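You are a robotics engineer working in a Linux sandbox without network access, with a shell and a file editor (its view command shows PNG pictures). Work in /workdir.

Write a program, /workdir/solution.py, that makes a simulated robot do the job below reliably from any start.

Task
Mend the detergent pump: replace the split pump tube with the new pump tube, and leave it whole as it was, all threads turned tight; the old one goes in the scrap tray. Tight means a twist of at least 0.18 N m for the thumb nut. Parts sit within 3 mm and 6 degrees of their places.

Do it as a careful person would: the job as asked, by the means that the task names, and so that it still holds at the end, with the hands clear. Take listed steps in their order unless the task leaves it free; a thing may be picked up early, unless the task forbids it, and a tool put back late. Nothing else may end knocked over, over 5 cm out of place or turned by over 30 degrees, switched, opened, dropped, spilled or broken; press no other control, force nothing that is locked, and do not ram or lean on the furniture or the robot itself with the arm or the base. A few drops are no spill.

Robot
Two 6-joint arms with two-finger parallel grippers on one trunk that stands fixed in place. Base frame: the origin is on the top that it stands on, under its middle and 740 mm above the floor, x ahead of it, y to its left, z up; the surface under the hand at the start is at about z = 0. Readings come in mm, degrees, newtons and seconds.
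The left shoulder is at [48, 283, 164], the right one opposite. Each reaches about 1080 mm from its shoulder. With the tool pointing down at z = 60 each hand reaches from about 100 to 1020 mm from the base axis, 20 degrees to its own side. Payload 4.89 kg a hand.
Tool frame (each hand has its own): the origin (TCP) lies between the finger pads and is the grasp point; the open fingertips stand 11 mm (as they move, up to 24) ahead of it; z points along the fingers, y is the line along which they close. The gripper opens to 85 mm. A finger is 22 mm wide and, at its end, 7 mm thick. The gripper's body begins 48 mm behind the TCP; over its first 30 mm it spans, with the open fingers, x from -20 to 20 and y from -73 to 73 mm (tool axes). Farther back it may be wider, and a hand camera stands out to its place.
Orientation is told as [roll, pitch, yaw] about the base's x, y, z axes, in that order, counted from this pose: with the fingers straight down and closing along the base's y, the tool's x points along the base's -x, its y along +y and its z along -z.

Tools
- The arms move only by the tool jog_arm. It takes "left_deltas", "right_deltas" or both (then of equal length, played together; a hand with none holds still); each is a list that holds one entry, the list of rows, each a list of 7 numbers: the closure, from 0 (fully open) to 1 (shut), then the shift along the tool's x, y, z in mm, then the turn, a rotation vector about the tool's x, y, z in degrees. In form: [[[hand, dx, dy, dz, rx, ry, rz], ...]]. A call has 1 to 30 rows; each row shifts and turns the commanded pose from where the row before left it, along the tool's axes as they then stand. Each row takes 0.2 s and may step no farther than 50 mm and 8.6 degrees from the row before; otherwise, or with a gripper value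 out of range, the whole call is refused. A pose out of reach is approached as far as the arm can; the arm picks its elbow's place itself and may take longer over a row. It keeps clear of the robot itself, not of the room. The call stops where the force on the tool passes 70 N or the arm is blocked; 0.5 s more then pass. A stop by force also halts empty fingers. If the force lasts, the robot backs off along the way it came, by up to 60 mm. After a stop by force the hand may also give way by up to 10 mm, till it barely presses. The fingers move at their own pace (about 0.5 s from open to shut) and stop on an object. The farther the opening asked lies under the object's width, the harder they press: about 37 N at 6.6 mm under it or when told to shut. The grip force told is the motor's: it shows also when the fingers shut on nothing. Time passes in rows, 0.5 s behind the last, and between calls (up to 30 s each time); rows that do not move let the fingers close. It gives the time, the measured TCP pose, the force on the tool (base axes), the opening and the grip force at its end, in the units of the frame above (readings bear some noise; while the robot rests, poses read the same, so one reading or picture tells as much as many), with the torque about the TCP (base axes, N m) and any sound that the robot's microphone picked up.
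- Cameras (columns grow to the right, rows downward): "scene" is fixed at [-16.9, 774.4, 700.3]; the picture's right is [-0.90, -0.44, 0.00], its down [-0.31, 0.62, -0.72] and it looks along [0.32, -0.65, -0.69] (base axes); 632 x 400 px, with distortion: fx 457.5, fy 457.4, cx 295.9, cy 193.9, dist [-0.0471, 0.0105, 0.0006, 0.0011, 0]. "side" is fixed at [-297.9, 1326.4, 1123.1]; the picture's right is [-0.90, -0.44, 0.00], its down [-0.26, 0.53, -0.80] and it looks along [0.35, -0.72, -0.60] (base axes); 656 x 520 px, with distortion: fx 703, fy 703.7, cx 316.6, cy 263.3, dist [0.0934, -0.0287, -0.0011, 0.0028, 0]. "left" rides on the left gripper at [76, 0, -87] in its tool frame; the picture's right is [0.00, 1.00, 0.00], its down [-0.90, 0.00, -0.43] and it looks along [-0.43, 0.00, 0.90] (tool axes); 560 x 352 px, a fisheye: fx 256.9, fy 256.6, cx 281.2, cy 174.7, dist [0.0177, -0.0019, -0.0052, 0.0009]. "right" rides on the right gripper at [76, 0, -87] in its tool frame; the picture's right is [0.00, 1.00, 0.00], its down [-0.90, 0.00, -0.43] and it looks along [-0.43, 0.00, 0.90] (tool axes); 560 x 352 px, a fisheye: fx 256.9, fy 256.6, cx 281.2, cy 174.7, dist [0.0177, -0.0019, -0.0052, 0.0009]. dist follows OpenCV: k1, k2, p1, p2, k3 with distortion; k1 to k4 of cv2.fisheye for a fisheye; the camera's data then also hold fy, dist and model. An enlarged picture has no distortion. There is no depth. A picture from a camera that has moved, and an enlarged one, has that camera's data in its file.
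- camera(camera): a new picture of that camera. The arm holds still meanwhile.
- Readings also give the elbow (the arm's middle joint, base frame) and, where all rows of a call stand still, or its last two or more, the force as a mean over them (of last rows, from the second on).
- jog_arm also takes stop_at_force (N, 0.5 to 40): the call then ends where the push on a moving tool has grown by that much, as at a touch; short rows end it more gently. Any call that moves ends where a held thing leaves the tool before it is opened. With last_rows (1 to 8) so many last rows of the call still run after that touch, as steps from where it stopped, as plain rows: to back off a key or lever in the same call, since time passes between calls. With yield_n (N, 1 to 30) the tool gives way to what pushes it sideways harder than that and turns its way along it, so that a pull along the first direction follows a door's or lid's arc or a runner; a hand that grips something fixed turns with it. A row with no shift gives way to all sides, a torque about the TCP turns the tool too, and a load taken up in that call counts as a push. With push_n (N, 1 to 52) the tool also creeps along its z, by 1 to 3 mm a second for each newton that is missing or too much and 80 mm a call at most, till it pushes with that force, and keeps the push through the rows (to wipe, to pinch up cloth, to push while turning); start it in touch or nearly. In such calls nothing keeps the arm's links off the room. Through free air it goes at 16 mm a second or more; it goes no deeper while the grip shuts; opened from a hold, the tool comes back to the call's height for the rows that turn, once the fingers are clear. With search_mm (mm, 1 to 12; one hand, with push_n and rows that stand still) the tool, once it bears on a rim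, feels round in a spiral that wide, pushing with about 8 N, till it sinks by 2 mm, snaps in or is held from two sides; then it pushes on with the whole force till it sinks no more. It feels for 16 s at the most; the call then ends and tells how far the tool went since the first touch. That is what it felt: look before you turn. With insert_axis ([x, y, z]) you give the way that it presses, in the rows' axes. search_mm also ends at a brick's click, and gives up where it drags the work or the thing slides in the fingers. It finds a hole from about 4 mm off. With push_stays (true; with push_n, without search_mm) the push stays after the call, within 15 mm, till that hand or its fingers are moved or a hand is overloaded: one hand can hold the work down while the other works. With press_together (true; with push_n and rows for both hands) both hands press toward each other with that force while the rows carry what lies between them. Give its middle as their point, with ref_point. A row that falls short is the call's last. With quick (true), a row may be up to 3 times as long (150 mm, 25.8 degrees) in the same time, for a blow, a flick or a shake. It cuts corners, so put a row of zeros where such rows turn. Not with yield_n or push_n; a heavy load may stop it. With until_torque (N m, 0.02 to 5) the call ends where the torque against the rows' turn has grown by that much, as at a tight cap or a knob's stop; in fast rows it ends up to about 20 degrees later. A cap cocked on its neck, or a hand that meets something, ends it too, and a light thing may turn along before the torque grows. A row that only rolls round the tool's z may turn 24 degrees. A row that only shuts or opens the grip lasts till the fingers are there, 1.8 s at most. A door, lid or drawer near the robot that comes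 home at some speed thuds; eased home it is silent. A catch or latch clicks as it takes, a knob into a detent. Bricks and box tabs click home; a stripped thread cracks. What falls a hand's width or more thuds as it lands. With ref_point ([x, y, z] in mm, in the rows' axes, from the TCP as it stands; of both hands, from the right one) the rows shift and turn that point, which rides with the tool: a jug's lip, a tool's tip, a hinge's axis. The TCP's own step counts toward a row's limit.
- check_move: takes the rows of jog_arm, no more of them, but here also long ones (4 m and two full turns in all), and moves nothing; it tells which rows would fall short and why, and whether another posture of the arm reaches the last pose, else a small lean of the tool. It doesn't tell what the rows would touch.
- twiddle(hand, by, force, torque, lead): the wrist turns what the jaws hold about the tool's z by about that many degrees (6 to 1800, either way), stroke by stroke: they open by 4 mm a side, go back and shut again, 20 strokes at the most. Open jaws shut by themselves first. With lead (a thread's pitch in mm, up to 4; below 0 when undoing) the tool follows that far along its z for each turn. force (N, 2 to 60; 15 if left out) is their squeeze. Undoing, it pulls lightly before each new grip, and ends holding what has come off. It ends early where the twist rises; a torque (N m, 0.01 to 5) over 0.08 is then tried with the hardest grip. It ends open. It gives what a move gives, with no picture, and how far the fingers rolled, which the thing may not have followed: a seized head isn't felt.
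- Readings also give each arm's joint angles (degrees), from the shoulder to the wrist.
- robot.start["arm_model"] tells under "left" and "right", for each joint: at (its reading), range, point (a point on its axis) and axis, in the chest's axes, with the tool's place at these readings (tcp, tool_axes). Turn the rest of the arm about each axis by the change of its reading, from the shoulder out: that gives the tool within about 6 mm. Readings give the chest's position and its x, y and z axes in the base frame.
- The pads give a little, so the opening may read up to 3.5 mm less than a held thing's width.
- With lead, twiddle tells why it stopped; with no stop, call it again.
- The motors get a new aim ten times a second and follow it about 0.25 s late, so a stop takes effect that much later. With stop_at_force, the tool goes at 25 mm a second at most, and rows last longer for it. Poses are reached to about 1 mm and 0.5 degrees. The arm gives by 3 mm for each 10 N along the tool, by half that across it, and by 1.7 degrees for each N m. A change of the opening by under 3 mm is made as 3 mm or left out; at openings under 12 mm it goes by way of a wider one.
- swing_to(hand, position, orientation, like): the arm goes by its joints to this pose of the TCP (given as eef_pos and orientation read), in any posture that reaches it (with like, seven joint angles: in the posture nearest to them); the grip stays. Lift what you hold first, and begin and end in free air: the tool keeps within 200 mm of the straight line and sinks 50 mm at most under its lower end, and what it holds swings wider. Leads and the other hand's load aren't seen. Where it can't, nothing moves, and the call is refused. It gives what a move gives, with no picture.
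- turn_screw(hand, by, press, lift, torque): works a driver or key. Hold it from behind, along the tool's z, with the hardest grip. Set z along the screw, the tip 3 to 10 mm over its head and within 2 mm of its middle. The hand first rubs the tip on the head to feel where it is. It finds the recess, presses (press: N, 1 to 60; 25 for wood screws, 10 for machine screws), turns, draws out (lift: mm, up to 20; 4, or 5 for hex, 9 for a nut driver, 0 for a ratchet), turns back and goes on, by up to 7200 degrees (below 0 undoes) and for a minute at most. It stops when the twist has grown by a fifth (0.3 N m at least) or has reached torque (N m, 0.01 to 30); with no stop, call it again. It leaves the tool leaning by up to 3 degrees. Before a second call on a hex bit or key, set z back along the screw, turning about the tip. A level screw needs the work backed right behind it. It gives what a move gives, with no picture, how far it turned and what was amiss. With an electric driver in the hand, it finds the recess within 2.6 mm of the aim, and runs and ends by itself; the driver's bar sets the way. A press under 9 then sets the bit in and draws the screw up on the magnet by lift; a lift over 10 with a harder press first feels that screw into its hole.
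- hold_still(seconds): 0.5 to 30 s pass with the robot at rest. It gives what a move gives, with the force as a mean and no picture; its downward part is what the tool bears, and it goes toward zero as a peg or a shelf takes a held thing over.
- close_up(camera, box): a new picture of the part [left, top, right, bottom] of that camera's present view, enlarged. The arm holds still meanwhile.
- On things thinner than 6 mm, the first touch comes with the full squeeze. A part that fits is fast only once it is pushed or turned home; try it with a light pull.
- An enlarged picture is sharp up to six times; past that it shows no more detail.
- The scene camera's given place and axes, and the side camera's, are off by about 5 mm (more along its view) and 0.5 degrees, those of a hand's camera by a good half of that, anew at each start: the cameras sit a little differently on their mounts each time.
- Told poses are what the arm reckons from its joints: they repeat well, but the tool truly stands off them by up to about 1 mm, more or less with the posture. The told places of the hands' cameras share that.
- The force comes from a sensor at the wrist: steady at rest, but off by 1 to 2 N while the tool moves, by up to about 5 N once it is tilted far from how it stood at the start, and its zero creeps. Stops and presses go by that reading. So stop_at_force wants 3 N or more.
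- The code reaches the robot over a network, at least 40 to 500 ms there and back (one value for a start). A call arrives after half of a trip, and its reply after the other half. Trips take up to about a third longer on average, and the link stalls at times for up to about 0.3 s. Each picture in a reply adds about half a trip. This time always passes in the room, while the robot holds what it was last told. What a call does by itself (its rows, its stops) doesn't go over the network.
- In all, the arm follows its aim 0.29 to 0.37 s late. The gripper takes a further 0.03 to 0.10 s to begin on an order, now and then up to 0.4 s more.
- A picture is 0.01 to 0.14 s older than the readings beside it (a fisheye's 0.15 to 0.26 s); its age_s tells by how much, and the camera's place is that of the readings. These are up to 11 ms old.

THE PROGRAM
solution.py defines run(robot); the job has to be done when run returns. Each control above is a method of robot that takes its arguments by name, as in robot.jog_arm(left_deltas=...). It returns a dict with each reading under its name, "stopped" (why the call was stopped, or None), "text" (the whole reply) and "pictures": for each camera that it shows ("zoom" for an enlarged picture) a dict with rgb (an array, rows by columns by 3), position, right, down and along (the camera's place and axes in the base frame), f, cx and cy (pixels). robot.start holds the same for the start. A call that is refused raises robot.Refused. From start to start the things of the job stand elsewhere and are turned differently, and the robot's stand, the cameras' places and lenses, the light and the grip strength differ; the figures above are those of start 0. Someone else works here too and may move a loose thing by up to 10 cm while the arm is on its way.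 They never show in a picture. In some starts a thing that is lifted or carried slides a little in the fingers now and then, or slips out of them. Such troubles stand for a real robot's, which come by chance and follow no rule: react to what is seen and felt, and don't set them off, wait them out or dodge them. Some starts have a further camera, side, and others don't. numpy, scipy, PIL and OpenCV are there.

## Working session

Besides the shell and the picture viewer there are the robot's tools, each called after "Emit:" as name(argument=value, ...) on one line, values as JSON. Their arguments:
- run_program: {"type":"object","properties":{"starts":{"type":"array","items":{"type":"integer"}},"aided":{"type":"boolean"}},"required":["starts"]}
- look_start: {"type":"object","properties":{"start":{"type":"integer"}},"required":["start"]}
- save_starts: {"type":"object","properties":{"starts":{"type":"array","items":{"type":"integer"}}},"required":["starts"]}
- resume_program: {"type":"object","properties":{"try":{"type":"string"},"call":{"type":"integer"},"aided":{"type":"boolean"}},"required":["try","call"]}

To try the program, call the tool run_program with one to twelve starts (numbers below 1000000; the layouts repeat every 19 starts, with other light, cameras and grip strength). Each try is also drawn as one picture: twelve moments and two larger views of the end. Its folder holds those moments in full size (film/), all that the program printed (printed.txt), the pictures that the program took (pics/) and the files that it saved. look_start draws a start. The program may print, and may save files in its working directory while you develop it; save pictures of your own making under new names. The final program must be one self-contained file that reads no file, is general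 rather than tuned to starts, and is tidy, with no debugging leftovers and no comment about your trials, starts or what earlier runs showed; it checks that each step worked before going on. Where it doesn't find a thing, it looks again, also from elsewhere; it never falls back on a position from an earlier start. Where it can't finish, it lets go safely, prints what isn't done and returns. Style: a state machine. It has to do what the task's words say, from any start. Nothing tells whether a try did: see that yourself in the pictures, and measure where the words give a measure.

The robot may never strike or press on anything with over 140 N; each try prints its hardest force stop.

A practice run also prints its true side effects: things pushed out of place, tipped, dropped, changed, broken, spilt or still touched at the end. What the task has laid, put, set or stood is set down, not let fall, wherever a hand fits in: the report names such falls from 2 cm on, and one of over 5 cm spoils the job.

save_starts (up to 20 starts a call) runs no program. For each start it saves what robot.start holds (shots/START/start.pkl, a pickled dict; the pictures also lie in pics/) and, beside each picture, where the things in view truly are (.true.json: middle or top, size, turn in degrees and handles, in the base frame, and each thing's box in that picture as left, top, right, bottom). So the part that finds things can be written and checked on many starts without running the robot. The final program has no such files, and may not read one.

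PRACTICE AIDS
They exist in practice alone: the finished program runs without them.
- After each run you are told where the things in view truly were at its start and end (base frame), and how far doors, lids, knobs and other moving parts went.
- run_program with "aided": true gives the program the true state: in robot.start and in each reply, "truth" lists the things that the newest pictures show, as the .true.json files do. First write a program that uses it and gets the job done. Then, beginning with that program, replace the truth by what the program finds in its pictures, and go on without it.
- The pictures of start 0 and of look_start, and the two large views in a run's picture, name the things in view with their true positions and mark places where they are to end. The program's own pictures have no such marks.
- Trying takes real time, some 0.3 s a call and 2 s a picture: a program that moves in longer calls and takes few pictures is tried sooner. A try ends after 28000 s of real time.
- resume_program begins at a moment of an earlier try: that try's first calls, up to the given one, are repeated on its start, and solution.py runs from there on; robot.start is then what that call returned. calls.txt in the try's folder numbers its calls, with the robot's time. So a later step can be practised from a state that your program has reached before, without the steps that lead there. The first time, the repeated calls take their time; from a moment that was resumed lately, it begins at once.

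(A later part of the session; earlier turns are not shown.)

```bash
cd /workdir && ls && ls runs | tail -8 && cat a1.py resg.py && cat src/f_job.py
```

```text
a1.py
build.py
dev
dims.py
dv.py
e1.py
e2.py
e3.py
e4.py
e5.py
e6.py
e7.py
ed.py
hooks.py
inj1.py
inj2.py
inj3.py
inj4.py
lf.py
lg.sh
lib0.py
mont.py
pics
pk.py
rect.py
res7.py
res78.py
resg.py
runs
shots
show.py
sl.py
solution.py
src
src_011
src_016
src_023
st.py
start0
sv.py
t1.py
t10.py
t2.py
t3.py
t4.py
t5.py
t6.py
t7.py
t8.py
t9.py
v
v_t1.png
v_t2.png
v_t7.png
x1.py
x2.py
x3.py
x4.py
026_start5
026_start6
026_start7
027_start7
028_start7
029_start1
030_start7
031_start7

def _prep(self):
    self.hand.closure=1.0; self.hand.mount[:]=[[0.9999888799582823, 0.002307519321071554, -0.004112823162181723, 2.810074863002104], [-0.0023163408141487164, 0.9999950244644614, -0.0021414041080230024, 0.5487862811767126], [0.004107861367330431, 0.0021509069956719188, 0.9999892494792543, 0.33924501058562195], [0.0, 0.0, 0.0, 1.0]]
    self.taken_from=at(250,349,6,-119)
    self.hand.move(at(z=60)@self.hand.pose)
    _setup(self,5,1); self.in_hand=np.array([[0.00046995874986470476, 0.8387992266696568, -0.5444406638717924, 62.36269688702599], [-0.9999996092805585, -1.343123130212864e-05, -0.0008838881894853826, 0.03597441927638556], [-0.0007487172382894457, 0.5444408665392291, 0.8387988926223671, -8.62900013427311], [0.0, 0.0, 0.0, 1.0]]); self.retry=self.find
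    self.travel(at(208,371,100,-28,33)); return self.set_aside
Job.prepare=_prep
def _setup(self,nsteps,count):
    T=self.robot.camera(camera='scene')['truth']; g=lambda n:[t for t in T if t['name']==n]
    self.tray.pose=levelled(_tp(g('scrap tray')[0])) if g('scrap tray') else at(330,-220,0,-90)
    self.pump.pose=P=levelled(_tp(g('pump body')[0]))
    nuts=sorted(g('thumb nut'),key=lambda t:-np.linalg.norm((_tp(t)-P@self.parts[5].seat)[:3,3]))
    for part,t in zip(self.parts,[g('split pump tube'),g('new pump tube'),g('pump rotor'),g('pump cover'),nuts[:1],nuts[1:]]):
        if not t: part.place=part.pose=None; print('missing',part.name); continue
        part.pose=levelled(_tp(t[0])); seated=np.linalg.norm((_tp(t[0])-P@part.seat)[:3,3])<4
        part.place=SEAT if seated else None
    self.note(self.pump,P)
    self.steps=self.steps[nsteps:nsteps+count]; self.part,self.destination=self.steps[0]
    self.rise(); self.map_bench(self.survey(*WHOLE_BENCH))
def _prep(self):
    _setup(self,*_ARGS); return self.calibrate
_prep.__name__='prepare'; Job.prepare=_prep
def review(self):
    if self.part.place!=SEAT: self.locate(self.part)
    return self.withdraw
Job.review=review
_run0=run
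def run(robot):
    for side in ('left','right'): robot.start['pictures'][side]=robot.camera(camera=side)['pictures'][side]
    _run0(robot)
# ----------------------------------------------------------------------- job

TRAVEL_HEIGHT, SURVEY_HEIGHT = 155, 320
LOAD_OVER_PUMP, LOAD_OVER_BENCH = 132, 58
FARTHEST, BACK_SLOPE = 435, 0.3
MOST_LEAN = 45
WHOLE_BENCH = (300, 100), (220, 560)
BENCH, TRAY, SEAT = "on the bench", "in the scrap tray", "on the pump"
THREAD_LENGTH, THREAD_PITCH = 6.0, 1.0
TIGHT = 0.25

# Expected errors of a pose along and about its own axes (mm, degrees).
STANDING = (8, 8, 0.01, 0.01, 0.01, 8)
ANYHOW = (8, 8, 6, 10, 10, 8)
SEATED = (1.5, 1.5, 2, 2, 2, 4)
HELD = (1, 1, 4, 2, 2, 5)
MOUNT = (3, 3, 6, 0.3, 0.3, 0.3)


class Thing:
    """match is the share of its silhouette that has to be seen for it to count as found,
    and tumbles are the poses other than upright in which it may lie after a fall."""

    def __init__(self, name, shape, symmetry, match, tumbles=()):
        self.name, self.shape, self.symmetry, self.match, self.tumbles = name, shape, symmetry, match, tumbles
        tops = np.vstack([prism.points + prism.fillet * prism.normals + prism.top * UP for prism in shape])
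        self.rim = tops * (1 - UP)
        self.corners = np.vstack([self.rim, tops])
        self.middle = (self.rim.min(axis=0) + self.rim.max(axis=0)) / 2
        self.radius = np.linalg.norm(self.rim - self.middle, axis=1).max()
        self.height = max(prism.top for prism in shape)
        self.pose, self.place = None, BENCH

    def bounds(self, pose, margin):
        rim = self.rim + margin * unit(self.rim - self.middle)
        return apply(pose, np.vstack([rim, rim + self.height * UP]))

    def lowest(self, pose):
        return apply(pose, self.corners)[:, 2].min()


class Part(Thing):
    """seat is its pose on the pump, entry how far above that it first meets the pump, and
    grasps are (hand pose, width between the fingers, dislike). Its place is None where it lies anyhow."""

    def __init__(self, name, shape, symmetry, match, seat, entry, grasps, place=SEAT, tumbles=()):
        super().__init__(name, shape, symmetry, match, tumbles)
        self.seat, self.entry, self.grasps, self.place = seat, entry, grasps, place
        self.threaded = shape is NUT_SHAPE


def tube(name, place):
    grasps = [(at(0, -56, 44, yaw), width, dislike)
              for yaw, width, dislike in ((0, 12, 0), (180, 12, 0), (90, 24, 150), (270, 24, 150))]
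    by_nozzles = [(at(0, -73, 23, 90 * way) @ leaning(-118 * way), 63, 0) for way in (-1, 1)]
    on_its_back = [frame(18 * UP, turn((-17, 0, 0))) @ at(pitch=180)]
    return Part(name, TUBE_SHAPE, 360, 0.5, at(z=56.5), 33, grasps + by_nozzles, place, on_its_back)


def nut(name, x):
    grasps = [(at(0, 0, 26.5, yaw), 26.3, 0) for yaw in range(0, 360, 30)]
    from_the_side = [(at(0, 0, 24, 90 + 90 * way) @ leaning(90 * way), 26.3, 0) for way in (-1, 1)]
    on_its_side = [at(0, 0, 13, yaw, pitch=90) @ at(z=-9) for yaw in range(0, 360, 30)]
    return Part(name, NUT_SHAPE, 1, 0.7, at(x, 0, 94), 11, grasps + from_the_side, SEAT, on_its_side)


class Job:
    """A state machine: each state is a method that gives the next one, or None at the end."""

    def __init__(self, robot):
        self.robot = robot
        self.hand, self.idle_hand = Hand(robot, "left"), Hand(robot, "right")
        self.pump = Thing("pump", PUMP_SHAPE, 360, 0.55)
        self.tray = Thing("scrap tray", TRAY_SHAPE, 180, 0.6)
        self.old_tube, self.new_tube = tube("split tube", SEAT), tube("new tube", None)
        rotor = Part("rotor", ROTOR_SHAPE, 90, 0.55, at(z=58), 19,
                     [(at(0, 0, 41.5, yaw), 18, 0) for yaw in range(0, 360, 45)])
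        cover = Part("cover", COVER_SHAPE, 180, 0.55, at(z=89), 17,
                     [(at(0, 0, 30.5, yaw), 20, 0 if yaw % 180 == 90 else 200) for yaw in range(0, 360, 45)])
        nuts = [nut("first thumb nut", 52), nut("second thumb nut", -52)]
        self.parts = [self.old_tube, self.new_tube, rotor, cover, *nuts]
        self.steps = [*((part, BENCH) for part in (*nuts, cover, rotor)), (self.old_tube, TRAY),
                      *((part, SEAT) for part in (self.new_tube, rotor, cover, *nuts))]
        self.part, self.destination = self.steps[0]
        self.in_hand = self.taken_from = self.empty_force = None
        self.bare = np.zeros(BENCH_CELLS.shape[:2], bool)
        self.retry, self.mishaps = self.get_bearings, 0

    def run(self):
        state = self.prepare
        while state:
            try:
                state = state()
            except (Mishap, self.robot.Refused) as mishap:
                print(f"Trouble in {state.__name__} ({self.part.name}): {mishap}")
                self.mishaps += 1
                state = None if state == self.withdraw else self.recover if self.mishaps < 8 else self.withdraw
        for part, destination in self.steps:
            print(f"Not done: putting the {part.name} {destination}.")

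    # States

    def prepare(self):
        """Swings the right forearm up out of the way and raises the left hand."""
        idle = self.idle_hand
        elbow, axis = idle.joints[3], np.array(idle.model["axis"][3])
        idle.move(frame(elbow, turn(-45 * axis)) @ at(*-elbow) @ idle.pose)
        x, y, z = self.hand.pose[:3, 3]
        self.hand.move(at(x - 30, y, max(z, SURVEY_HEIGHT + 20)), at(400, y, SURVEY_HEIGHT + 10))
        return self.get_bearings

    def get_bearings(self):
        """Finds the pump, the tray, the new tube and the bare bench."""
        views = self.survey(*WHOLE_BENCH)
        for thing in (self.pump, self.tray, self.new_tube):
            found = self.candidates(thing, views, *WHOLE_BENCH)
            if not found:
                raise Mishap(f"the {thing.name} is not to be seen")
            self.note(thing, found[0])
        self.map_bench(views)
        return self.calibrate

    def calibrate(self):
        """Measures how the camera sits on the hand, from views all round the pump."""
        pump, hand, views = self.pump, self.hand, []
        for yaw, z in ((0, 200), (-120, 200), (-120, 145), (0, 145), (120, 145), (120, 200)):
            x, y, _ = apply(pump.pose, pump.middle)
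            hand.move(at(x, y, z, hand.heading(pump.pose) + yaw) @ at(15))
            views.append(hand.look_closely(pump.bounds(pump.pose, 10)))
            hand.mount[:] = np.eye(4)
            if len(views) == 1:
                guesses = [pump.pose @ at(*pump.middle, quarter) @ at(*-pump.middle) for quarter in (0, 90, 180, 270)]
                self.note(pump, best_first(fit(pump.shape, guess, views, ANYHOW, (), FAR) for guess in guesses)[0])
            self.note(pump, fit(pump.shape, pump.pose, views, STANDING, self.solids(pump), FAR, MOUNT)[0])
            if fit(pump.shape, pump.pose, views[-1:], FIXED, self.solids(pump), NEAR)[1] < pump.match:
                hand.mount[:] = np.eye(4)
                raise Mishap("the pump is not where it seemed to be")
        self.retry, self.mishaps = self.find, 0
        return self.find

    def find(self):
        self.hand.closure = 0.0
        if self.part.place == SEAT or self.mishaps:
            self.locate(self.pump)
        if self.destination == TRAY and self.mishaps > 2 and self.lies_in_tray(self.part):
            return self.advance
        if self.part.place != SEAT:
            self.locate(self.part)
        return self.take

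    def take(self):
        part, hand = self.part, self.hand
        grasp, width = self.choose_grasp()
        hand.closure = 1 - (width + 16) / FULL_OPENING
        self.approach(at(z=40) @ part.pose @ grasp)
        if not self.still_there(self.pump if part.place == SEAT else part):
            raise Mishap("it has moved")
        goal = part.pose @ grasp
        hand.centre(goal)
        self.empty_force = hand.force
        if hand.feel(goal[2, 3]) > 5:
            raise Mishap("the fingers met something")
        hand.grip(0)
        if abs(hand.opening - width) > 3.5:
            raise Mishap("it is not between the fingers")
        self.taken_from = part.pose
        self.in_hand = at(y=-(inv(hand.pose) @ goal)[1, 3]) @ inv(hand.pose) @ part.pose
        screwed_on = part.threaded and self.over_seat(part) and part.pose[2, 3] < part.seat[2, 3] + THREAD_LENGTH - 1
        return self.unscrew if screwed_on else self.lift

    def unscrew(self):
        for _ in range(7):
            if "come off" in self.hand.twiddle(by=-1800, lead=-THREAD_PITCH, force=20, torque=2 * TIGHT):
                self.hand.grip(0)
                return self.lift
        self.release()
        raise Mishap("it does not come off its stud")

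    def lift(self):
        part, hand = self.part, self.hand
        height, part.place = hand.height, None
        risen = any(hand.feel(height + part.entry + 5, force=9) < 4 for _ in range(4))
        if not risen or (self.empty_force - hand.force)[2] > 4.5:
            self.check_hold()
            hand.feel(height, force=12)
            self.release()
            part.place = SEAT if self.over_seat(part) else None
            raise Mishap("it does not come free")
        return self.carry

    def carry(self):
        self.rise()
        self.measure_hold()
        if self.destination == BENCH or tilt_of(self.in_hand) > 15:
            return self.set_aside
        return self.discard if self.destination == TRAY else self.insert

    def set_aside(self):
        self.set_down(self.choose_spot(), BENCH)
        return self.advance if self.destination == BENCH else self.find

    def discard(self):
        self.approach(at(z=34) @ self.tray_spot() @ inv(self.in_hand))
        if not self.still_there(self.tray):
            self.locate(self.tray)
        self.set_down(self.tray_spot(), TRAY)
        return self.check_tray

    def check_tray(self):
        self.hand.closure = 0.0
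        if not self.lies_in_tray(self.part):
            raise Mishap("it is not in the tray")
        return self.advance

    def insert(self):
        part = self.part
        self.travel(self.seating_pose())
        if not self.still_there(self.pump):
            self.locate(self.pump)
        self.measure_hold()
        goal = self.seating_pose()
        self.approach(at(z=part.entry + 14) @ goal)
        self.push_home(at(z=THREAD_LENGTH * part.threaded) @ goal)
        self.release()
        part.place = SEAT
        return self.tighten if part.threaded else self.check_seat

    def tighten(self):
        part, hand = self.part, self.hand
        self.locate(self.pump)
        home = at(*part.pose[:3, 3], hand.heading(part.pose)) @ at(z=27.5)
        self.approach(at(z=30) @ home)
        hand.centre(home)
        if hand.feel(home[2, 3] + THREAD_LENGTH) < 4:
            for _ in range(6):
                if hand.twiddle(by=1800, lead=THREAD_PITCH, force=20, torque=TIGHT + 0.03) and hand.holds_twist(TIGHT):
                    self.rise()
                    return self.check_seat
                if hand.height < home[2, 3] - 1:
                    hand.feel(home[2, 3] + 1)
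        part.place = None
        raise Mishap("it does not turn tight")

    def check_seat(self):
        self.hand.closure = 0.0
        views = self.locate(self.pump) + self.views_of(self.pump, self.pump.pose, (-100, 100))
        if not self.is_seated(self.part, views):
            self.part.place = None
            raise Mishap("it does not sit in its place")
        return self.advance

    def advance(self):
        self.steps.pop(0)
        self.mishaps = 0
        if self.steps:
            self.part, self.destination = self.steps[0]
        return self.find if self.steps else self.review

    def review(self):
        """Makes sure that the split tube is still in the tray."""
        self.part, self.destination = self.old_tube, TRAY
        self.steps.append((self.part, self.destination))
        if not self.lies_in_tray(self.part):
            return self.find
        self.steps.pop()
        return self.withdraw

    def recover(self):
        """Backs away and begins the step again. A part still held is tried once more or set aside for a new grasp."""
        hand = self.hand
        if self.in_hand is not None and not hand.holding:
            lost = hand.pose @ self.in_hand
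            self.part.pose = self.taken_from if apart(lost, self.taken_from) < 20 else levelled(lost)
            self.part.place = self.in_hand = None
        if self.in_hand is None:
            hand.grip(hand.opening + 8)
        with suppress(OutOfReach):
            hand.feel(min(hand.height + 35, SURVEY_HEIGHT), force=12)
            self.rise()
        if self.in_hand is None:
            return self.retry
        if self.mishaps % 2:
            return self.carry
        self.map_bench(self.survey(*WHOLE_BENCH))
        return self.set_aside

    def withdraw(self):
        """Sets down whatever is still held and takes the hand clear."""
        hand = self.hand
        self.rise()
        if self.in_hand is not None and hand.holding:
            try:
                self.set_down(self.choose_spot(), BENCH)
            except Mishap:
                self.set_down(self.taken_from, None)
        hand.closure = 0.0
        self.travel(at(350, 100, SURVEY_HEIGHT))
        return None

    # Seeing

    def things(self, but=None):
        if self.in_hand is not None:
            self.part.pose = self.hand.pose @ self.in_hand
        return [thing for thing in (self.pump, self.tray, *self.parts) if thing.pose is not None and thing is not but]

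    def solids(self, but=None):
        return [(thing.shape, thing.pose) for thing in self.things(but) if thing is not self.tray]

    def note(self, thing, pose):
        thing.pose = pose if isinstance(thing, Part) else levelled(pose)
        for part in self.parts:
            if part.place == SEAT:
                part.pose = self.pump.pose @ part.seat

    def survey(self, centre, span):
        """Three views of a stretch of the bench from high up, and from elsewhere after each mishap."""
        views = []
        x, y = np.clip(centre[0] + span[0] - 120, 300, 400) - 10 * self.mishaps, centre[1] + 20 - 10 * self.mishaps
        for aside in (0.5, 0, -0.45):
            with suppress(OutOfReach):
                self.travel(at(x, np.clip(y + aside * span[1], -260, 520), SURVEY_HEIGHT, pitch=22))
            views.append(self.hand.look())
        return views

    def map_bench(self, views):
        for view in views:
            shown, bare = bare_bench(view, self.solids())
            self.bare[shown] = bare[shown]

    def candidates(self, thing, views, centre, span, heights=(0,)):
        """Poses at which the views agree on seeing the thing, the likeliest first."""
        fits = [fit(thing.shape, guess, views, ANYHOW, self.solids(thing), ROUGH)
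                for z in heights for guess in search(thing.shape, views, (*centre, z), span, thing.symmetry)]
        return best_first(fitted for fitted in fits if fitted[1] > thing.match / 2 and self.has_room(thing, fitted[0]))

    def has_room(self, thing, pose):
        """Whether the thing could be there without lying inside another."""
        solids = self.solids(thing) if isinstance(thing, Part) else []
        return np.mean(gaps(apply(pose, thing.rim + 6 * UP), solids) < 1) < 0.4

    def viewpoint(self, thing, pose, aside):
        """A pose above the thing; near the arm's column the hand has to lean in from outside."""
        x, y, z = apply(pose, thing.middle + thing.height * UP)
        above = at(min(x, FARTHEST - 25), y, z + 45 + 0.7 * thing.radius)
        if self.hand.reach(above) < 250:
            x, y, _ = above[:3, 3] - self.hand.joints[0]
            return above @ at(yaw=math.degrees(math.atan2(y, x))) @ at(45, aside, pitch=22)
        return above @ at(yaw=self.hand.heading(above) + aside) @ at(0.3 * thing.radius)

    def views_of(self, thing, pose, asides):
        views = []
        for aside in asides:
            with suppress(OutOfReach):
                self.travel(self.viewpoint(thing, pose, aside))
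            views.append(self.hand.look_closely(thing.bounds(pose, 12)))
        return views

    def inspect(self, thing, guess, freedom):
        """Goes to look at the thing where it is thought to be; gives the views if it is there."""
        views = self.views_of(thing, guess, (0,) if freedom is STANDING else (-35, 35))
        tumbled = [levelled(guess, guess[2, 3]) @ tumble for tumble in thing.tumbles if freedom is ANYHOW]
        fits = [fit(thing.shape, pose, views, freedom, self.solids(thing), FAR) for pose in (guess, *tumbled)]
        found = best_first((pose, match) for pose, match in fits
                           if match > thing.match and thing.lowest(pose) > -8 and self.has_room(thing, pose))
        if not found:
            return None
        self.note(thing, found[0])
        return views

    def locate(self, thing):
        """Measures where the thing is: at its last place, else round there, else anywhere on the bench."""
        close_views = self.inspect(thing, thing.pose, STANDING if thing.place else ANYHOW)
        if close_views:
            return close_views
        heights = (0,)
        if isinstance(thing, Part):
            thing.place, heights = None, (0, 56, 75, 94)
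        for area in ((apply(thing.pose, thing.middle)[:2], (160, 160)), WHOLE_BENCH):
            views = self.survey(*area)
            for guess in self.candidates(thing, views, *area, heights)[:3]:
                twist = yaw_of(thing.pose) - yaw_of(guess)
                close_views = self.inspect(thing, guess @ at(yaw=twist - wrap(twist, thing.symmetry)), ANYHOW)
                if close_views:
                    self.map_bench(views)
                    return close_views
        raise Mishap(f"the {thing.name} is not to be seen")

    def still_there(self, thing):
        """Measures the thing's place anew from where the hand is."""
        view = self.hand.look_closely(thing.bounds(thing.pose, 8))
        pose, match = fit(thing.shape, thing.pose, [view], STANDING, self.solids(thing), FAR)
        if match < 0.8 * thing.match:
            return False
        self.note(thing, pose)
        return True

    def check_hold(self):
        if not self.hand.holding:
            raise Mishap("it slipped out of the fingers")

    def measure_hold(self):
        """Measures how the part lies in the fingers; it may have slid down or swung between them."""
        part, hand = self.part, self.hand
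        self.check_hold()
        view = hand.look_closely(part.bounds(hand.pose @ self.in_hand, 10))
        fits = [fit(part.shape, hand.pose @ leaning(swing) @ self.in_hand, [view], HELD, (), FAR)
                for swing in (0, -10, 10, -20, 20)]
        pose, match = max(fits, key=lambda fitted: fitted[1] + 0.15 * (fitted is fits[0]))
        if match > 0.8 * part.match:
            self.in_hand = inv(hand.pose) @ pose

    def over_seat(self, part):
        return apart(part.pose, self.pump.pose @ part.seat) < 4

    def is_seated(self, part, views):
        pose, match = fit(part.shape, part.pose, views, SEATED, self.solids(part), NEAR)
        error = inv(part.pose) @ pose
        return (match > 0.7 * part.match and np.linalg.norm(error[:3, 3]) < 3
                and tilt_of(error) < 3 and abs(yaw_of(error)) < 5)

    def lies_in_tray(self, part):
        self.locate(self.tray)
        self.locate(part)
        x, y, _ = apply(inv(self.tray.pose), part.bounds(part.pose, 0)).T
        return TRAY_SHAPE[0].plan(x, y).max() < 0

    # Moving

    def lifted(self, pose):
        """The pose, raised clear of the things on the bench. A load goes high only near the pump."""
        if self.in_hand is None:
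            return at(z=max(0, TRAVEL_HEIGHT - pose[2, 3])) @ pose
        x, y, z = apply(inv(self.pump.pose) @ pose @ self.in_hand, self.part.corners).T
        height = np.interp(PUMP_SHAPE[0].plan(x, y).min(), (15, 90), (LOAD_OVER_PUMP, LOAD_OVER_BENCH))
        return at(z=max(0, height - z.min())) @ pose

    def rise(self):
        self.hand.move(self.lifted(self.hand.pose))

    def travel(self, goal):
        """Up and across, to the goal or to a clear height above it."""
        start = self.hand.pose
        self.hand.move(*map(self.lifted, [start, *self.hand.way(start, goal, step=34, swing=7.5)]))

    def approach(self, goal):
        """Up, across and gently down."""
        self.travel(goal)
        if self.hand.height > goal[2, 3] + 4 and self.hand.feel(goal[2, 3], force=8, step=5) > 4:
            raise Mishap("something is in the way")

    def can_approach(self, goal):
        x, _, z = apply(goal, WRIST)
        return (x < FARTHEST + BACK_SLOPE * z
                and self.hand.can_reach(self.lifted(self.hand.pose), self.lifted(goal), at(z=-8) @ goal))

    def clearance(self, goal, opening):
        """How near the hand comes to other things, or to what stands at the back, on its way down to the goal."""
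        points = apply(goal, hand_points(opening))
        solids = [*self.solids(self.part), (self.tray.shape, self.tray.pose)]
        return min(gaps(points, solids).min(), (FARTHEST + BACK_SLOPE * points[:, 2] - points[:, 0]).min())

    def choose_grasp(self):
        """The hand's pose on the part, and the width there. It leans only where it cannot reach upright."""
        part, hand = self.part, self.hand
        options = []
        for plain, width, dislike in part.grasps:
            for lean in (0, 33, MOST_LEAN):
                grasp = plain @ leaning(lean)
                goal = part.pose @ grasp
                rolls = [abs(hand.roll(goal))]
                if self.destination == SEAT and not part.threaded and tilt_of(grasp) < 1:
                    rolls.append(abs(hand.roll(self.pump.pose @ part.seat @ grasp)))
                crowding = max(0, 6 - self.clearance(goal, width + 16))
                if max(rolls) < 160 and hand.reach(goal) > 255 and tilt_of(goal) < MOST_LEAN + 10:
                    options.append((max(rolls) + (15 * lean or dislike) + 100 * crowding, grasp, width))
        for _, grasp, width in sorted(options, key=lambda option: option[0]):
            if self.can_approach(part.pose @ grasp):
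                return grasp, width
        raise Mishap("no grasp is in reach")

    def choose_spot(self):
        """A pose for the held part on bare bench near where it was taken from."""
        part, hand = self.part, self.hand
        cells, free = BENCH_CELLS[..., :2], np.uint8(self.bare)
        for thing in self.things(but=part):
            outline = (thing.bounds(thing.pose, 30 if thing is self.pump else 0)[:, :2] - cells[0, 0]) / CELL
            cv2.fillConvexPoly(free, cv2.convexHull(np.int32(outline[:, ::-1])), 0)
        need = max(part.radius + 3, 42)
        room = cv2.distanceTransform(free, cv2.DIST_L2, 5) * CELL - need
        reach, from_idle_arm, way = (np.linalg.norm(cells - point[:2], axis=2) for point in
                                     (hand.joints[0], self.idle_hand.joints[0], self.taken_from[:3, 3]))
        cost = way - 4 * np.minimum(room, 10) + 300 * ((reach > 720) | (from_idle_arm < 380))
        cost[(room < 0) | (reach < 290 + np.linalg.norm(part.middle))] = np.inf
        cost[(cells[..., 0] < 75 + need) | (cells[..., 0] > FARTHEST - part.radius)] = np.inf
        while np.isfinite(cost.min()):
            x, y = cells[np.unravel_index(cost.argmin(), cost.shape)]
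            goals = [at(x, y, 0, yaw) @ self.stance() for yaw in range(0, 360, 15)]
            goal = min(goals, key=lambda goal: abs(hand.roll(goal)) + 20 * max(0, 20 - self.clearance(goal, 45)))
            if self.clearance(goal, 45) > 8 and self.can_approach(goal):
                return goal @ self.in_hand
            cost[np.linalg.norm(cells - (x, y), axis=2) < 30] = np.inf
        raise Mishap("there is no room on the bench")

    def stance(self):
        """The hand's pose that stands the held part at the origin, as nearly upright as the hand can lean."""
        lean = lean_of(self.in_hand)
        pose = frame(0, turn(-unit(lean) * min(np.linalg.norm(lean), MOST_LEAN)))
        x, y, _ = apply(pose @ self.in_hand, self.part.middle)
        return at(-x, -y, -self.part.lowest(pose @ self.in_hand)) @ pose

    def tray_spot(self):
        spots = [self.tray.pose @ at(z=4, yaw=yaw) @ at(*-self.part.middle) for yaw in (0, 180)]
        return min(spots, key=lambda spot: abs(self.hand.roll(spot @ inv(self.in_hand))))

    def seating_pose(self):
        """The hand's pose that puts the held part into its seat; a nut may be turned any way."""
        seat = self.pump.pose @ self.part.seat
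        if self.part.threaded:
            seat = at(*seat[:3, 3], self.hand.heading(seat) + yaw_of(self.in_hand))
        return seat @ inv(self.in_hand)

    def set_down(self, spot, place):
        part, goal = self.part, spot @ inv(self.in_hand)
        self.approach(at(z=30) @ goal)
        short = self.hand.feel(goal[2, 3] - 8, force=4, step=3)
        self.check_hold()
        if short > 22:
            raise Mishap("something lies under it")
        self.release()
        part.pose, part.place = levelled(part.pose, part.lowest(spot)), place if tilt_of(spot) < 10 else None

    def push_home(self, goal):
        """Lowers the held part into its seat. It gives way to chamfers, and lifts to try beside where it is stopped."""
        hand = self.hand
        height, depth, unloaded = hand.height, goal[2, 3] - 6, hand.force
        for x, y in ((0, 0), (1.2, 0), (-1.2, 0), (0, 1.2), (0, -1.2)):
            hand.centre(at(x, y) @ goal)
            hand.feel(depth, force=5, step=2.5)
            for _ in range(3):
                self.check_hold()
                short = hand.feel(depth, force=9, step=2, aside=0.2 * (hand.force - unloaded)[:2])
                if short < 1.5:
                    raise Mishap("nothing bears it")
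                if short < 9:
                    return
            if not any(hand.feel(height, force=12) < 4 for _ in range(3)):
                break
        raise Mishap("it does not go home")

    def release(self):
        hand = self.hand
        self.part.pose, self.in_hand = hand.pose @ self.in_hand, None
        hand.grip(hand.opening + 14)
        self.rise()


def run(robot):
    Job(robot).run()
```

```bash
cd /workdir && cat src/e_hand.py && cat lg.sh && cat runs/031_start7/log.txt | sh lg.sh | head -80; cat runs/031_start7/printed.txt | tail -20
```

```text
# ---------------------------------------------------------------------- hand

TO_TOOL = np.array([-1.0, 1.0, -1.0])
FULL_OPENING = 85.0
WRIST = 242 * UP


class Mishap(Exception):
    """A step did not work."""


class OutOfReach(Mishap):
    """The arm went only as far as it could."""


class Hand:
    """One arm. Its pose has the origin at the TCP, z up along the fingers and the camera toward -x."""

    def __init__(self, robot, side):
        self.robot, self.side, self.reading = robot, side, robot.start
        self.model = robot.start["arm_model"][side]
        self.joints = np.add(self.model["point"], robot.start["chest position"])
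        self.closure = 0.0
        self.mount = np.eye(4)
        self.sight = View(robot.start["pictures"][side], self.pose, FULL_OPENING, self.mount)

    def read(self, name):
        return self.reading[f"{self.side}_{name}"]

    @property
    def pose(self):
        return frame(self.read("eef_pos"), Rotation.from_euler("xyz", self.read("orientation"), degrees=True).as_matrix())

    @property
    def height(self):
        return self.read("eef_pos")[2]

    @property
    def force(self):
        return np.array(self.read("wrist_force"))

    @property
    def opening(self):
        return self.read("grip_width")

    @property
    def holding(self):
        return self.opening > 6 and self.read("grip_force") > 3

    def reach(self, pose):
        """Level distance from the arm's column to the wrist."""
        return np.linalg.norm((apply(pose, WRIST) - self.joints[0])[:2])

    def heading(self, pose):
        """The yaw that the hand has there with its wrist in mid range."""
        x, y, _ = apply(pose, WRIST) - self.joints[0]
        return math.degrees(math.atan2(y, x) + math.asin(134 / max(134, math.hypot(x, y))))

    def roll(self, pose):
        """About where the wrist's last joint stands at that pose."""
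        now = self.pose
        return wrap(self.read("joint angles")[6] + yaw_of(pose) - yaw_of(now) - self.heading(pose) + self.heading(now))

    def way(self, start, goal, step, swing):
        """Evenly spaced poses from start to goal, turning the way that keeps the wrist within its range."""
        origin, lean, yaw = start[:3, 3], lean_of(start), yaw_of(start)
        shift, tip, spin = goal[:3, 3] - origin, lean_of(goal) - lean, yaw_of(goal) - yaw
        spin += 360 * round((self.roll(goal) - self.roll(start) - spin) / 360)
        count = math.ceil(max(np.linalg.norm(shift) / step, (abs(spin) + np.linalg.norm(tip)) / swing, 1))
        return [frame(origin + share * shift, turn(lean + share * tip) @ turn(UP * (yaw + share * spin)))
                for share in np.arange(1, count + 1) / count]

    def rows(self, goals, step, swing=8):
        rows, last = [], self.pose
        for goal in goals:
            for aim in self.way(last, goal, step, swing):
                change, last = inv(last) @ aim, aim
                shift, turning = TO_TOOL * change[:3, 3], TO_TOOL * turn_vector(change[:3, :3])
                rows.append(np.r_[self.closure, shift, turning].tolist())
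        return rows

    def can_reach(self, *goals):
        rows = self.rows(goals, step=150, swing=30)
        return "fall short" not in self.robot.check_move(**{f"{self.side}_deltas": [rows]})["text"]

    def jog(self, rows, **options):
        """Plays the rows and gives the reason if they were stopped."""
        for first in range(0, len(rows), 30):
            self.reading = self.robot.jog_arm(**{f"{self.side}_deltas": [rows[first:first + 30]]}, **options)
            if "out of reach" in self.reading["text"]:
                raise OutOfReach("the arm does not reach")
            if "held thing left" in self.reading["text"]:
                raise Mishap("it slipped out of the fingers")
            if self.reading["stopped"]:
                break
        return self.reading["stopped"]

    def rest(self, rows=1):
        return [[self.closure, 0, 0, 0, 0, 0, 0]] * rows

    def move(self, *goals, step=35):
        stopped = self.jog(self.rows(goals, step) + self.rest(2))
        if stopped:
            raise Mishap(stopped)

    def centre(self, goal):
        """Takes up the play of the joints till the hand is right above the goal."""
        for _ in range(6):
            error = (goal - self.pose)[:2, 3]
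            if np.linalg.norm(error) < 0.4:
                break
            self.move(at(*(error - 0.25 * unit(error))) @ self.pose)

    def feel(self, height, force=6, step=4, aside=(0, 0)):
        """Goes gently up or down till it touches, and gives how far from that height the hand then is."""
        start = at(*aside) @ self.pose
        self.jog(self.rows([start, at(z=height - start[2, 3]) @ start], step), stop_at_force=force)
        return abs(self.height - height)

    def grip(self, opening):
        self.closure = float(np.clip(1 - opening / FULL_OPENING, 0, 1))
        self.jog(self.rest())

    def twiddle(self, **options):
        self.reading = self.robot.twiddle(hand=self.side, **options)
        self.closure = 1.0 if self.read("grip_force") > 3 else 1 - self.opening / FULL_OPENING
        return self.reading["stopped"] or ""

    def holds_twist(self, twist):
        """Grips, turns clockwise in small steps and lets go; tells whether this twist was reached."""
        unloaded, opening, reached = self.read("moment")[2], self.opening, False
        self.grip(0)
        for _ in range(15):
            self.jog([[self.closure, 0, 0, 0, 0, 0, 2]])
            reached = self.read("moment")[2] - unloaded >= twist
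            if reached:
                break
        self.grip(opening)
        return reached

    def look(self):
        return View(self.robot.camera(camera=self.side)["pictures"][self.side], self.pose, self.opening, self.mount)

    def look_closely(self, points):
        """An enlarged view that takes in these points."""
        pixels = np.column_stack(self.sight.pixels(apply(self.sight.fingers[1] @ inv(self.pose), points)))
        size = np.array(self.sight.light.shape[1::-1])
        half = np.clip(np.ptp(pixels, axis=0).max() / 2, 47, size.min() / 2)
        middle = np.clip((pixels.min(axis=0) + pixels.max(axis=0)) / 2, half, size - half)
        reply = self.robot.close_up(camera=self.side, box=np.r_[middle - half, middle + half].astype(int).tolist())
        return View(reply["pictures"]["zoom"], self.pose, self.opening, self.mount)


def leaning(angle):
    """A turn about the line between the fingertips."""
    return at(z=-16, pitch=angle) @ at(z=16)


def hand_points(opening):
    """Points on the underside of the fingers, the gripper's body and the camera."""
    half = opening / 2
    corners = [(11, half, -23), (11, half + 8, -23), (14, half + 18, -8), (20, half + 28, 15), (20, 73, 48), (42, 42, 78)]
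    return np.array([(x * i, y * j, z) for x, y, z in corners for i in (-1, 0, 1) for j in (-1, 1)]
                    + [(x, y, 68) for x in (-60, -100) for y in (-25, 0, 25)])


sed -e 's/  */ /g' -e "s/'head pan, tilt': \[[^]]*\],\? \?//" -e 's/{}//' -e 's/jog_arm //' -e "s/'stop_at_force': /saf/" -e 's/stopped in row \([0-9]*\) (left hand)/r\1/' -e 's/, /,/g' -e 's/; the commanded pose.*//' 
 #1 t 643.8 [208.7,371.7,160.0] [0.6,33.5,-28.3] F [0.9,1.6,-0.9] M [-0.22,0.13,0.17] w 24.0 30.5 J6 -28.3 
 #2 camera {'camera': 'scene'}
PRINT missing rotor
 #3 t 645.8 [208.7,371.6,159.9] [0.6,33.5,-28.3] F [0.7,1.8,-0.6] M [-0.24,0.1,0.17] w 24.0 31.0 J6 -28.3 
 #4 t 648.9 [399.8,400.1,319.8] [0.0,22.0,-0.1] F [0.2,0.8,-0.6] M [-0.14,0.04,0.07] w 24.0 30.6 J6 -14.5 
 #5 camera {'camera': 'left'}
 #6 t 652.7 [400.3,119.6,319.7] [0.0,22.0,-0.1] F [0.5,0.9,-0.7] M [-0.15,0.11,0.05] w 24.0 30.5 J6 18.6 
 #7 camera {'camera': 'left'}
 #8 t 656.3 [400.5,-132.0,319.8] [0.0,22.0,-0.1] F [0.2,0.9,-0.6] M [-0.15,0.06,0.07] w 24.0 31.2 J6 38.8 
 #9 camera {'camera': 'left'}
 #10 t 663.0 [205.9,370.3,100.6] [-0.2,32.8,-27.8] F [0.9,1.0,-0.1] M [-0.17,0.06,0.13] w 24.0 31.6 J6 -28.7 
STATE set_aside new tube real 39
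 #12 t 668.5 [269.3,599.2,100.4] [0.1,32.7,60.0] F [-0.8,-0.2,-0.7] M [0.01,-0.07,0.04] w 24.0 30.8 J6 -5.2 
 #13 {saf8} t 670.8 [269.6,599.5,71.4] [0.1,32.7,60.0] F [-0.9,-0.3,0.6] M [0.06,-0.12,0.04] w 24.0 30.5 J6 -5.2 
 #14 {saf4} t 673.3 [269.4,599.3,56.8] [0.1,32.7,59.9] F [-0.5,0.4,1.0] M [0.04,-0.11,0.06] w 24.0 30.9 J6 -5.3 STOP r8: the force on the tool changed by as much as was asked
PRINT Trouble in set_aside (new tube): something lies under it
STATE recover new tube real 56
 #15 {saf12} t 676.2 [269.8,599.1,91.6] [0.1,32.7,60.0] F [-0.8,0.2,-0.4] M [-0.02,-0.09,0.04] w 24.0 31.0 J6 -5.2 
 #16 t 677.7 [269.8,599.1,99.6] [0.1,32.7,60.0] F [-0.4,0.1,-0.3] M [-0.01,-0.04,0.01] w 24.0 30.6 J6 -5.2 
STATE carry new tube real 63
 #17 t 679.2 [269.8,599.1,99.6] [0.1,32.7,60.0] F [-0.4,0.0,-0.4] M [-0.01,-0.02,0.01] w 24.0 30.6 J6 -5.2 
 #19 close_up {'camera': 'left','box': [173,144,380,352]}
 FIT tube HELD [19] q 0.20 [293. 639.6 56.8 -30.1 2.2 -1.1] moved [-0.1 -1.1 -1.8 -0.1 2.2 0.1] ERR [-5.7 -9.7 15.3 -0.1] tilt 0
 FIT tube HELD [19] q 0.03 [295.7 643.7 70. -28.9 9.1 -5. ] moved [ 0.2 -0. 1.1 1.1 0.1 0.1] ERR [-3.1 -5.7 28.5 1.1] tilt 0
 FIT tube HELD [19] q 0.14 [292. 637.2 55.1 -29.3 -10.7 6.6] moved [ 0.2 0.8 6.1 0.8 -2.8 0.3] ERR [ -6.8 -12.2 13.6 0.7] tilt 0
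 FIT tube HELD [19] q 0.12 [297.6 647.3 77.4 -30.2 18.1 -10.3] moved [ 0. 0.9 -2.7 -0.1 0.6 -0. ] ERR [-1.1 -2.1 35.9 -0.2] tilt 0
 FIT tube HELD [19] q 0.09 [288.6 631.5 46.2 -29.1 -18.2 11. ] moved [ 0.1 0.5 5.7 1. -1.6 0.3] ERR [-10.2 -17.9 4.7 0.9] tilt 0
STATE set_aside new tube real 68
 #21 t 682.1 [268.7,599.7,99.4] [0.1,32.7,60.0] F [-0.4,0.0,-0.6] M [-0.02,-0.03,0.01] w 24.0 30.9 J6 -5.4 
 #22 {saf8} t 684.4 [268.4,599.4,71.0] [0.1,32.9,60.0] F [-0.7,0.1,-0.4] M [0.0,-0.08,0.07] w 24.0 30.8 J6 -5.3 
 #23 {saf4} t 686.8 [268.4,599.4,56.8] [0.1,32.8,60.0] F [-0.5,0.4,0.6] M [0.01,-0.09,0.05] w 24.0 30.6 J6 -5.4 STOP r8: the force on the tool changed by as much as was asked
PRINT Trouble in set_aside (new tube): something lies under it
STATE recover new tube real 79
 #24 {saf12} t 689.7 [268.5,599.0,91.7] [0.1,32.9,60.0] F [-0.7,0.3,-0.8] M [-0.07,-0.06,0.02] w 24.0 30.6 J6 -5.3 
 #25 t 691.2 [268.9,600.1,99.5] [0.1,32.9,60.0] F [-1.0,-0.2,-0.7] M [0.0,-0.1,0.05] w 24.0 30.8 J6 -5.3 
 #26 t 695.1 [380.0,380.3,320.5] [-0.5,22.0,-0.3] F [-0.1,1.1,-0.5] M [-0.17,0.01,0.08] w 24.0 30.8 J6 -12.9 
 #27 camera {'camera': 'left'}
 #28 t 699.0 [380.3,100.1,318.9] [0.2,21.9,0.3] F [0.4,0.8,-0.9] M [-0.14,0.09,0.07] w 24.0 30.9 J6 21.8 
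 #29 camera {'camera': 'left'}
 #30 t 702.6 [379.9,-151.4,319.2] [0.2,22.0,0.2] F [0.2,0.8,-0.8] M [-0.14,0.08,0.06] w 24.0 30.8 J6 41.4 
 #31 camera {'camera': 'left'}
STATE set_aside new tube real 110
 #33 t 710.7 [277.5,596.1,97.8] [0.2,33.0,75.1] F [-0.5,-0.5,-0.3] M [0.06,-0.05,0.03] w 24.0 30.2 J6 4.1 
 #34 {saf8} t 713.0 [277.4,595.8,71.8] [0.1,33.0,75.1] F [-0.6,-0.6,0.2] M [0.09,-0.06,0.02] w 24.0 30.9 J6 4.1 
 #35 {saf4} t 715.5 [277.6,596.3,56.9] [0.1,33.0,75.0] F [-1.1,-0.2,0.6] M [0.08,-0.16,0.1] w 24.0 30.8 J6 4.1 STOP r8: the force on the tool changed by as much as was asked
PRINT Trouble in set_aside (new tube): something lies under it
STATE recover new tube real 131
 #36 {saf12} t 718.4 [278.4,595.6,91.3] [0.1,33.0,75.1] F [-1.0,-0.6,-0.6] M [0.05,-0.1,0.04] w 24.0 30.7 J6 4.3 
 #37 t 719.9 [278.0,596.2,99.7] [0.1,33.0,75.1] F [-1.1,-0.3,-0.6] M [0.01,-0.13,0.06] w 24.0 30.4 J6 4.2 
STATE carry new tube real 138
 #38 t 721.5 [278.0,596.2,99.7] [0.1,33.0,75.1] F [-0.7,-0.3,-0.8] M [-0.02,-0.08,0.03] w 24.0 31.0 J6 4.2 
 #40 close_up {'camera': 'left','box': [173,144,380,352]}
 FIT tube HELD [40] q 0.21 [290. 641.4 56.4 -14.8 2. -0.3] moved [-0. -0.8 -2.1 0.1 2. 0.1] ERR [ -2.1 -10.3 14.9 0.2] tilt 1
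 FIT tube HELD [40] q 0.10 [290.6 643.7 70.8 -14.1 11. -2.8] moved [ 0. -2. 2.5 0.9 1.3 -0. ] ERR [-1.4 -8. 29.3 0.9] tilt 1
 FIT tube HELD [40] q 0.12 [289.5 638.6 55.4 -14.4 -12.5 3.7] moved [ 0.3 0.8 6.6 0.6 -3. 0.2] ERR [ -2.6 -13.1 13.9 0.6] tilt 1
 FIT tube HELD [40] q 0.13 [292.8 650.3 75.9 -15.2 20.1 -5.2] moved [ 0.4 1.1 -4.1 -0.2 0.7 0. ] ERR [ 0.7 -1.4 34.4 -0.2] tilt 1
 FIT tube HELD [40] q 0.08 [287.5 632.1 45.9 -15.3 -21.2 5.7] moved [ 0.1 0.6 5.5 -0.4 -1.9 -0. ] ERR [ -4.5 -19.6 4.4 -0.3] tilt 1
STATE set_aside new tube real 144
 #42 t 724.5 [276.8,596.1,99.9] [0.1,33.0,75.1] F [-0.7,-0.2,-0.5] M [0.02,-0.07,0.03] w 24.0 31.2 J6 4.1 
 #43 {saf8} t 726.8 [276.7,595.7,70.3] [0.1,33.0,75.1] F [-1.1,-0.4,-0.2] M [0.06,-0.12,0.07] w 24.0 31.0 J6 4.1 
 #44 {saf4} t 729.2 [276.8,596.3,56.7] [0.1,33.0,75.0] F [-1.0,0.2,0.1] M [0.0,-0.14,0.09] w 24.0 31.1 J6 4.0 STOP r8: the force on the tool changed by as much as was asked
PRINT Trouble in set_aside (new tube): something lies under it
STATE recover new tube real 154
 #45 {saf12} t 732.1 [276.4,596.2,91.6] [0.1,33.0,75.1] F [-0.9,-0.3,-0.7] M [0.01,-0.09,0.04] w 24.0 31.0 J6 4.0 
 #46 t 733.6 [276.6,596.4,99.2] [0.1,33.0,75.1] F [-0.8,-0.7,-0.8] M [0.03,-0.08,0.02] w 24.0 31.0 J6 4.0 
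 #47 t 738.1 [359.3,360.3,321.0] [0.1,21.9,-0.1] F [0.2,0.7,-0.8] M [-0.14,0.1,0.07] w 24.0 30.6 J6 -10.3 
 #48 camera {'camera': 'left'}
 #49 t 742.0 [359.5,80.5,321.3] [-0.2,22.1,-0.3] F [0.1,0.6,-0.8] M [-0.1,0.06,0.06] w 24.0 31.2 J6 24.0 
 #50 camera {'camera': 'left'}
 #51 t 745.5 [361.3,-172.6,320.3] [-0.4,21.9,0.0] F [0.2,0.6,-0.8] M [-0.12,0.07,0.04] w 24.0 30.9 J6 43.5 
 #52 camera {'camera': 'left'}
STATE set_aside new tube real 180
 #54 t 753.5 [276.0,597.2,102.9] [0.2,32.8,75.1] F [-0.8,-0.5,-0.7] M [0.04,-0.08,0.05] w 24.0 31.2 J6 4.0 
 #55 {saf8} t 756.0 [276.1,596.8,71.2] [0.2,32.8,75.1] F [-0.7,-0.2,-0.1] M [0.03,-0.08,0.06] w 24.0 30.9 J6 4.0 
 #56 {saf4} t 758.4 [276.4,597.6,56.7] [0.1,32.7,75.1] F [-1.0,-0.1,0.2] M [0.03,-0.14,0.09] w 24.0 30.8 J6 4.0 STOP r8: the force on the tool changed by as much as was asked
PRINT Trouble in set_aside (new tube): something lies under it
STATE recover new tube real 195
 #57 {saf12} t 761.4 [276.5,598.4,92.1] [0.2,32.8,75.1] F [-0.6,-0.4,-0.4] M [0.05,-0.07,0.03] w 24.0 30.5 J6 4.0 
 #58 t 762.9 [276.4,598.2,99.5] [0.2,32.8,75.1] F [-1.1,-0.4,-0.7] M [0.0,-0.11,0.07] w 24.0 31.0 J6 4.0 
STATE carry new tube real 200
missing rotor
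Trouble in set_aside (new tube): something lies under it
Trouble in set_aside (new tube): something lies under it
Trouble in set_aside (new tube): something lies under it
Trouble in set_aside (new tube): something lies under it
Trouble in set_aside (new tube): something lies under it
Trouble in set_aside (new tube): something lies under it
Trouble in set_aside (new tube): something lies under it
Trouble in set_aside (new tube): something lies under it
Trouble in withdraw (new tube): something lies under it
Not done: putting the new tube on the pump.
```

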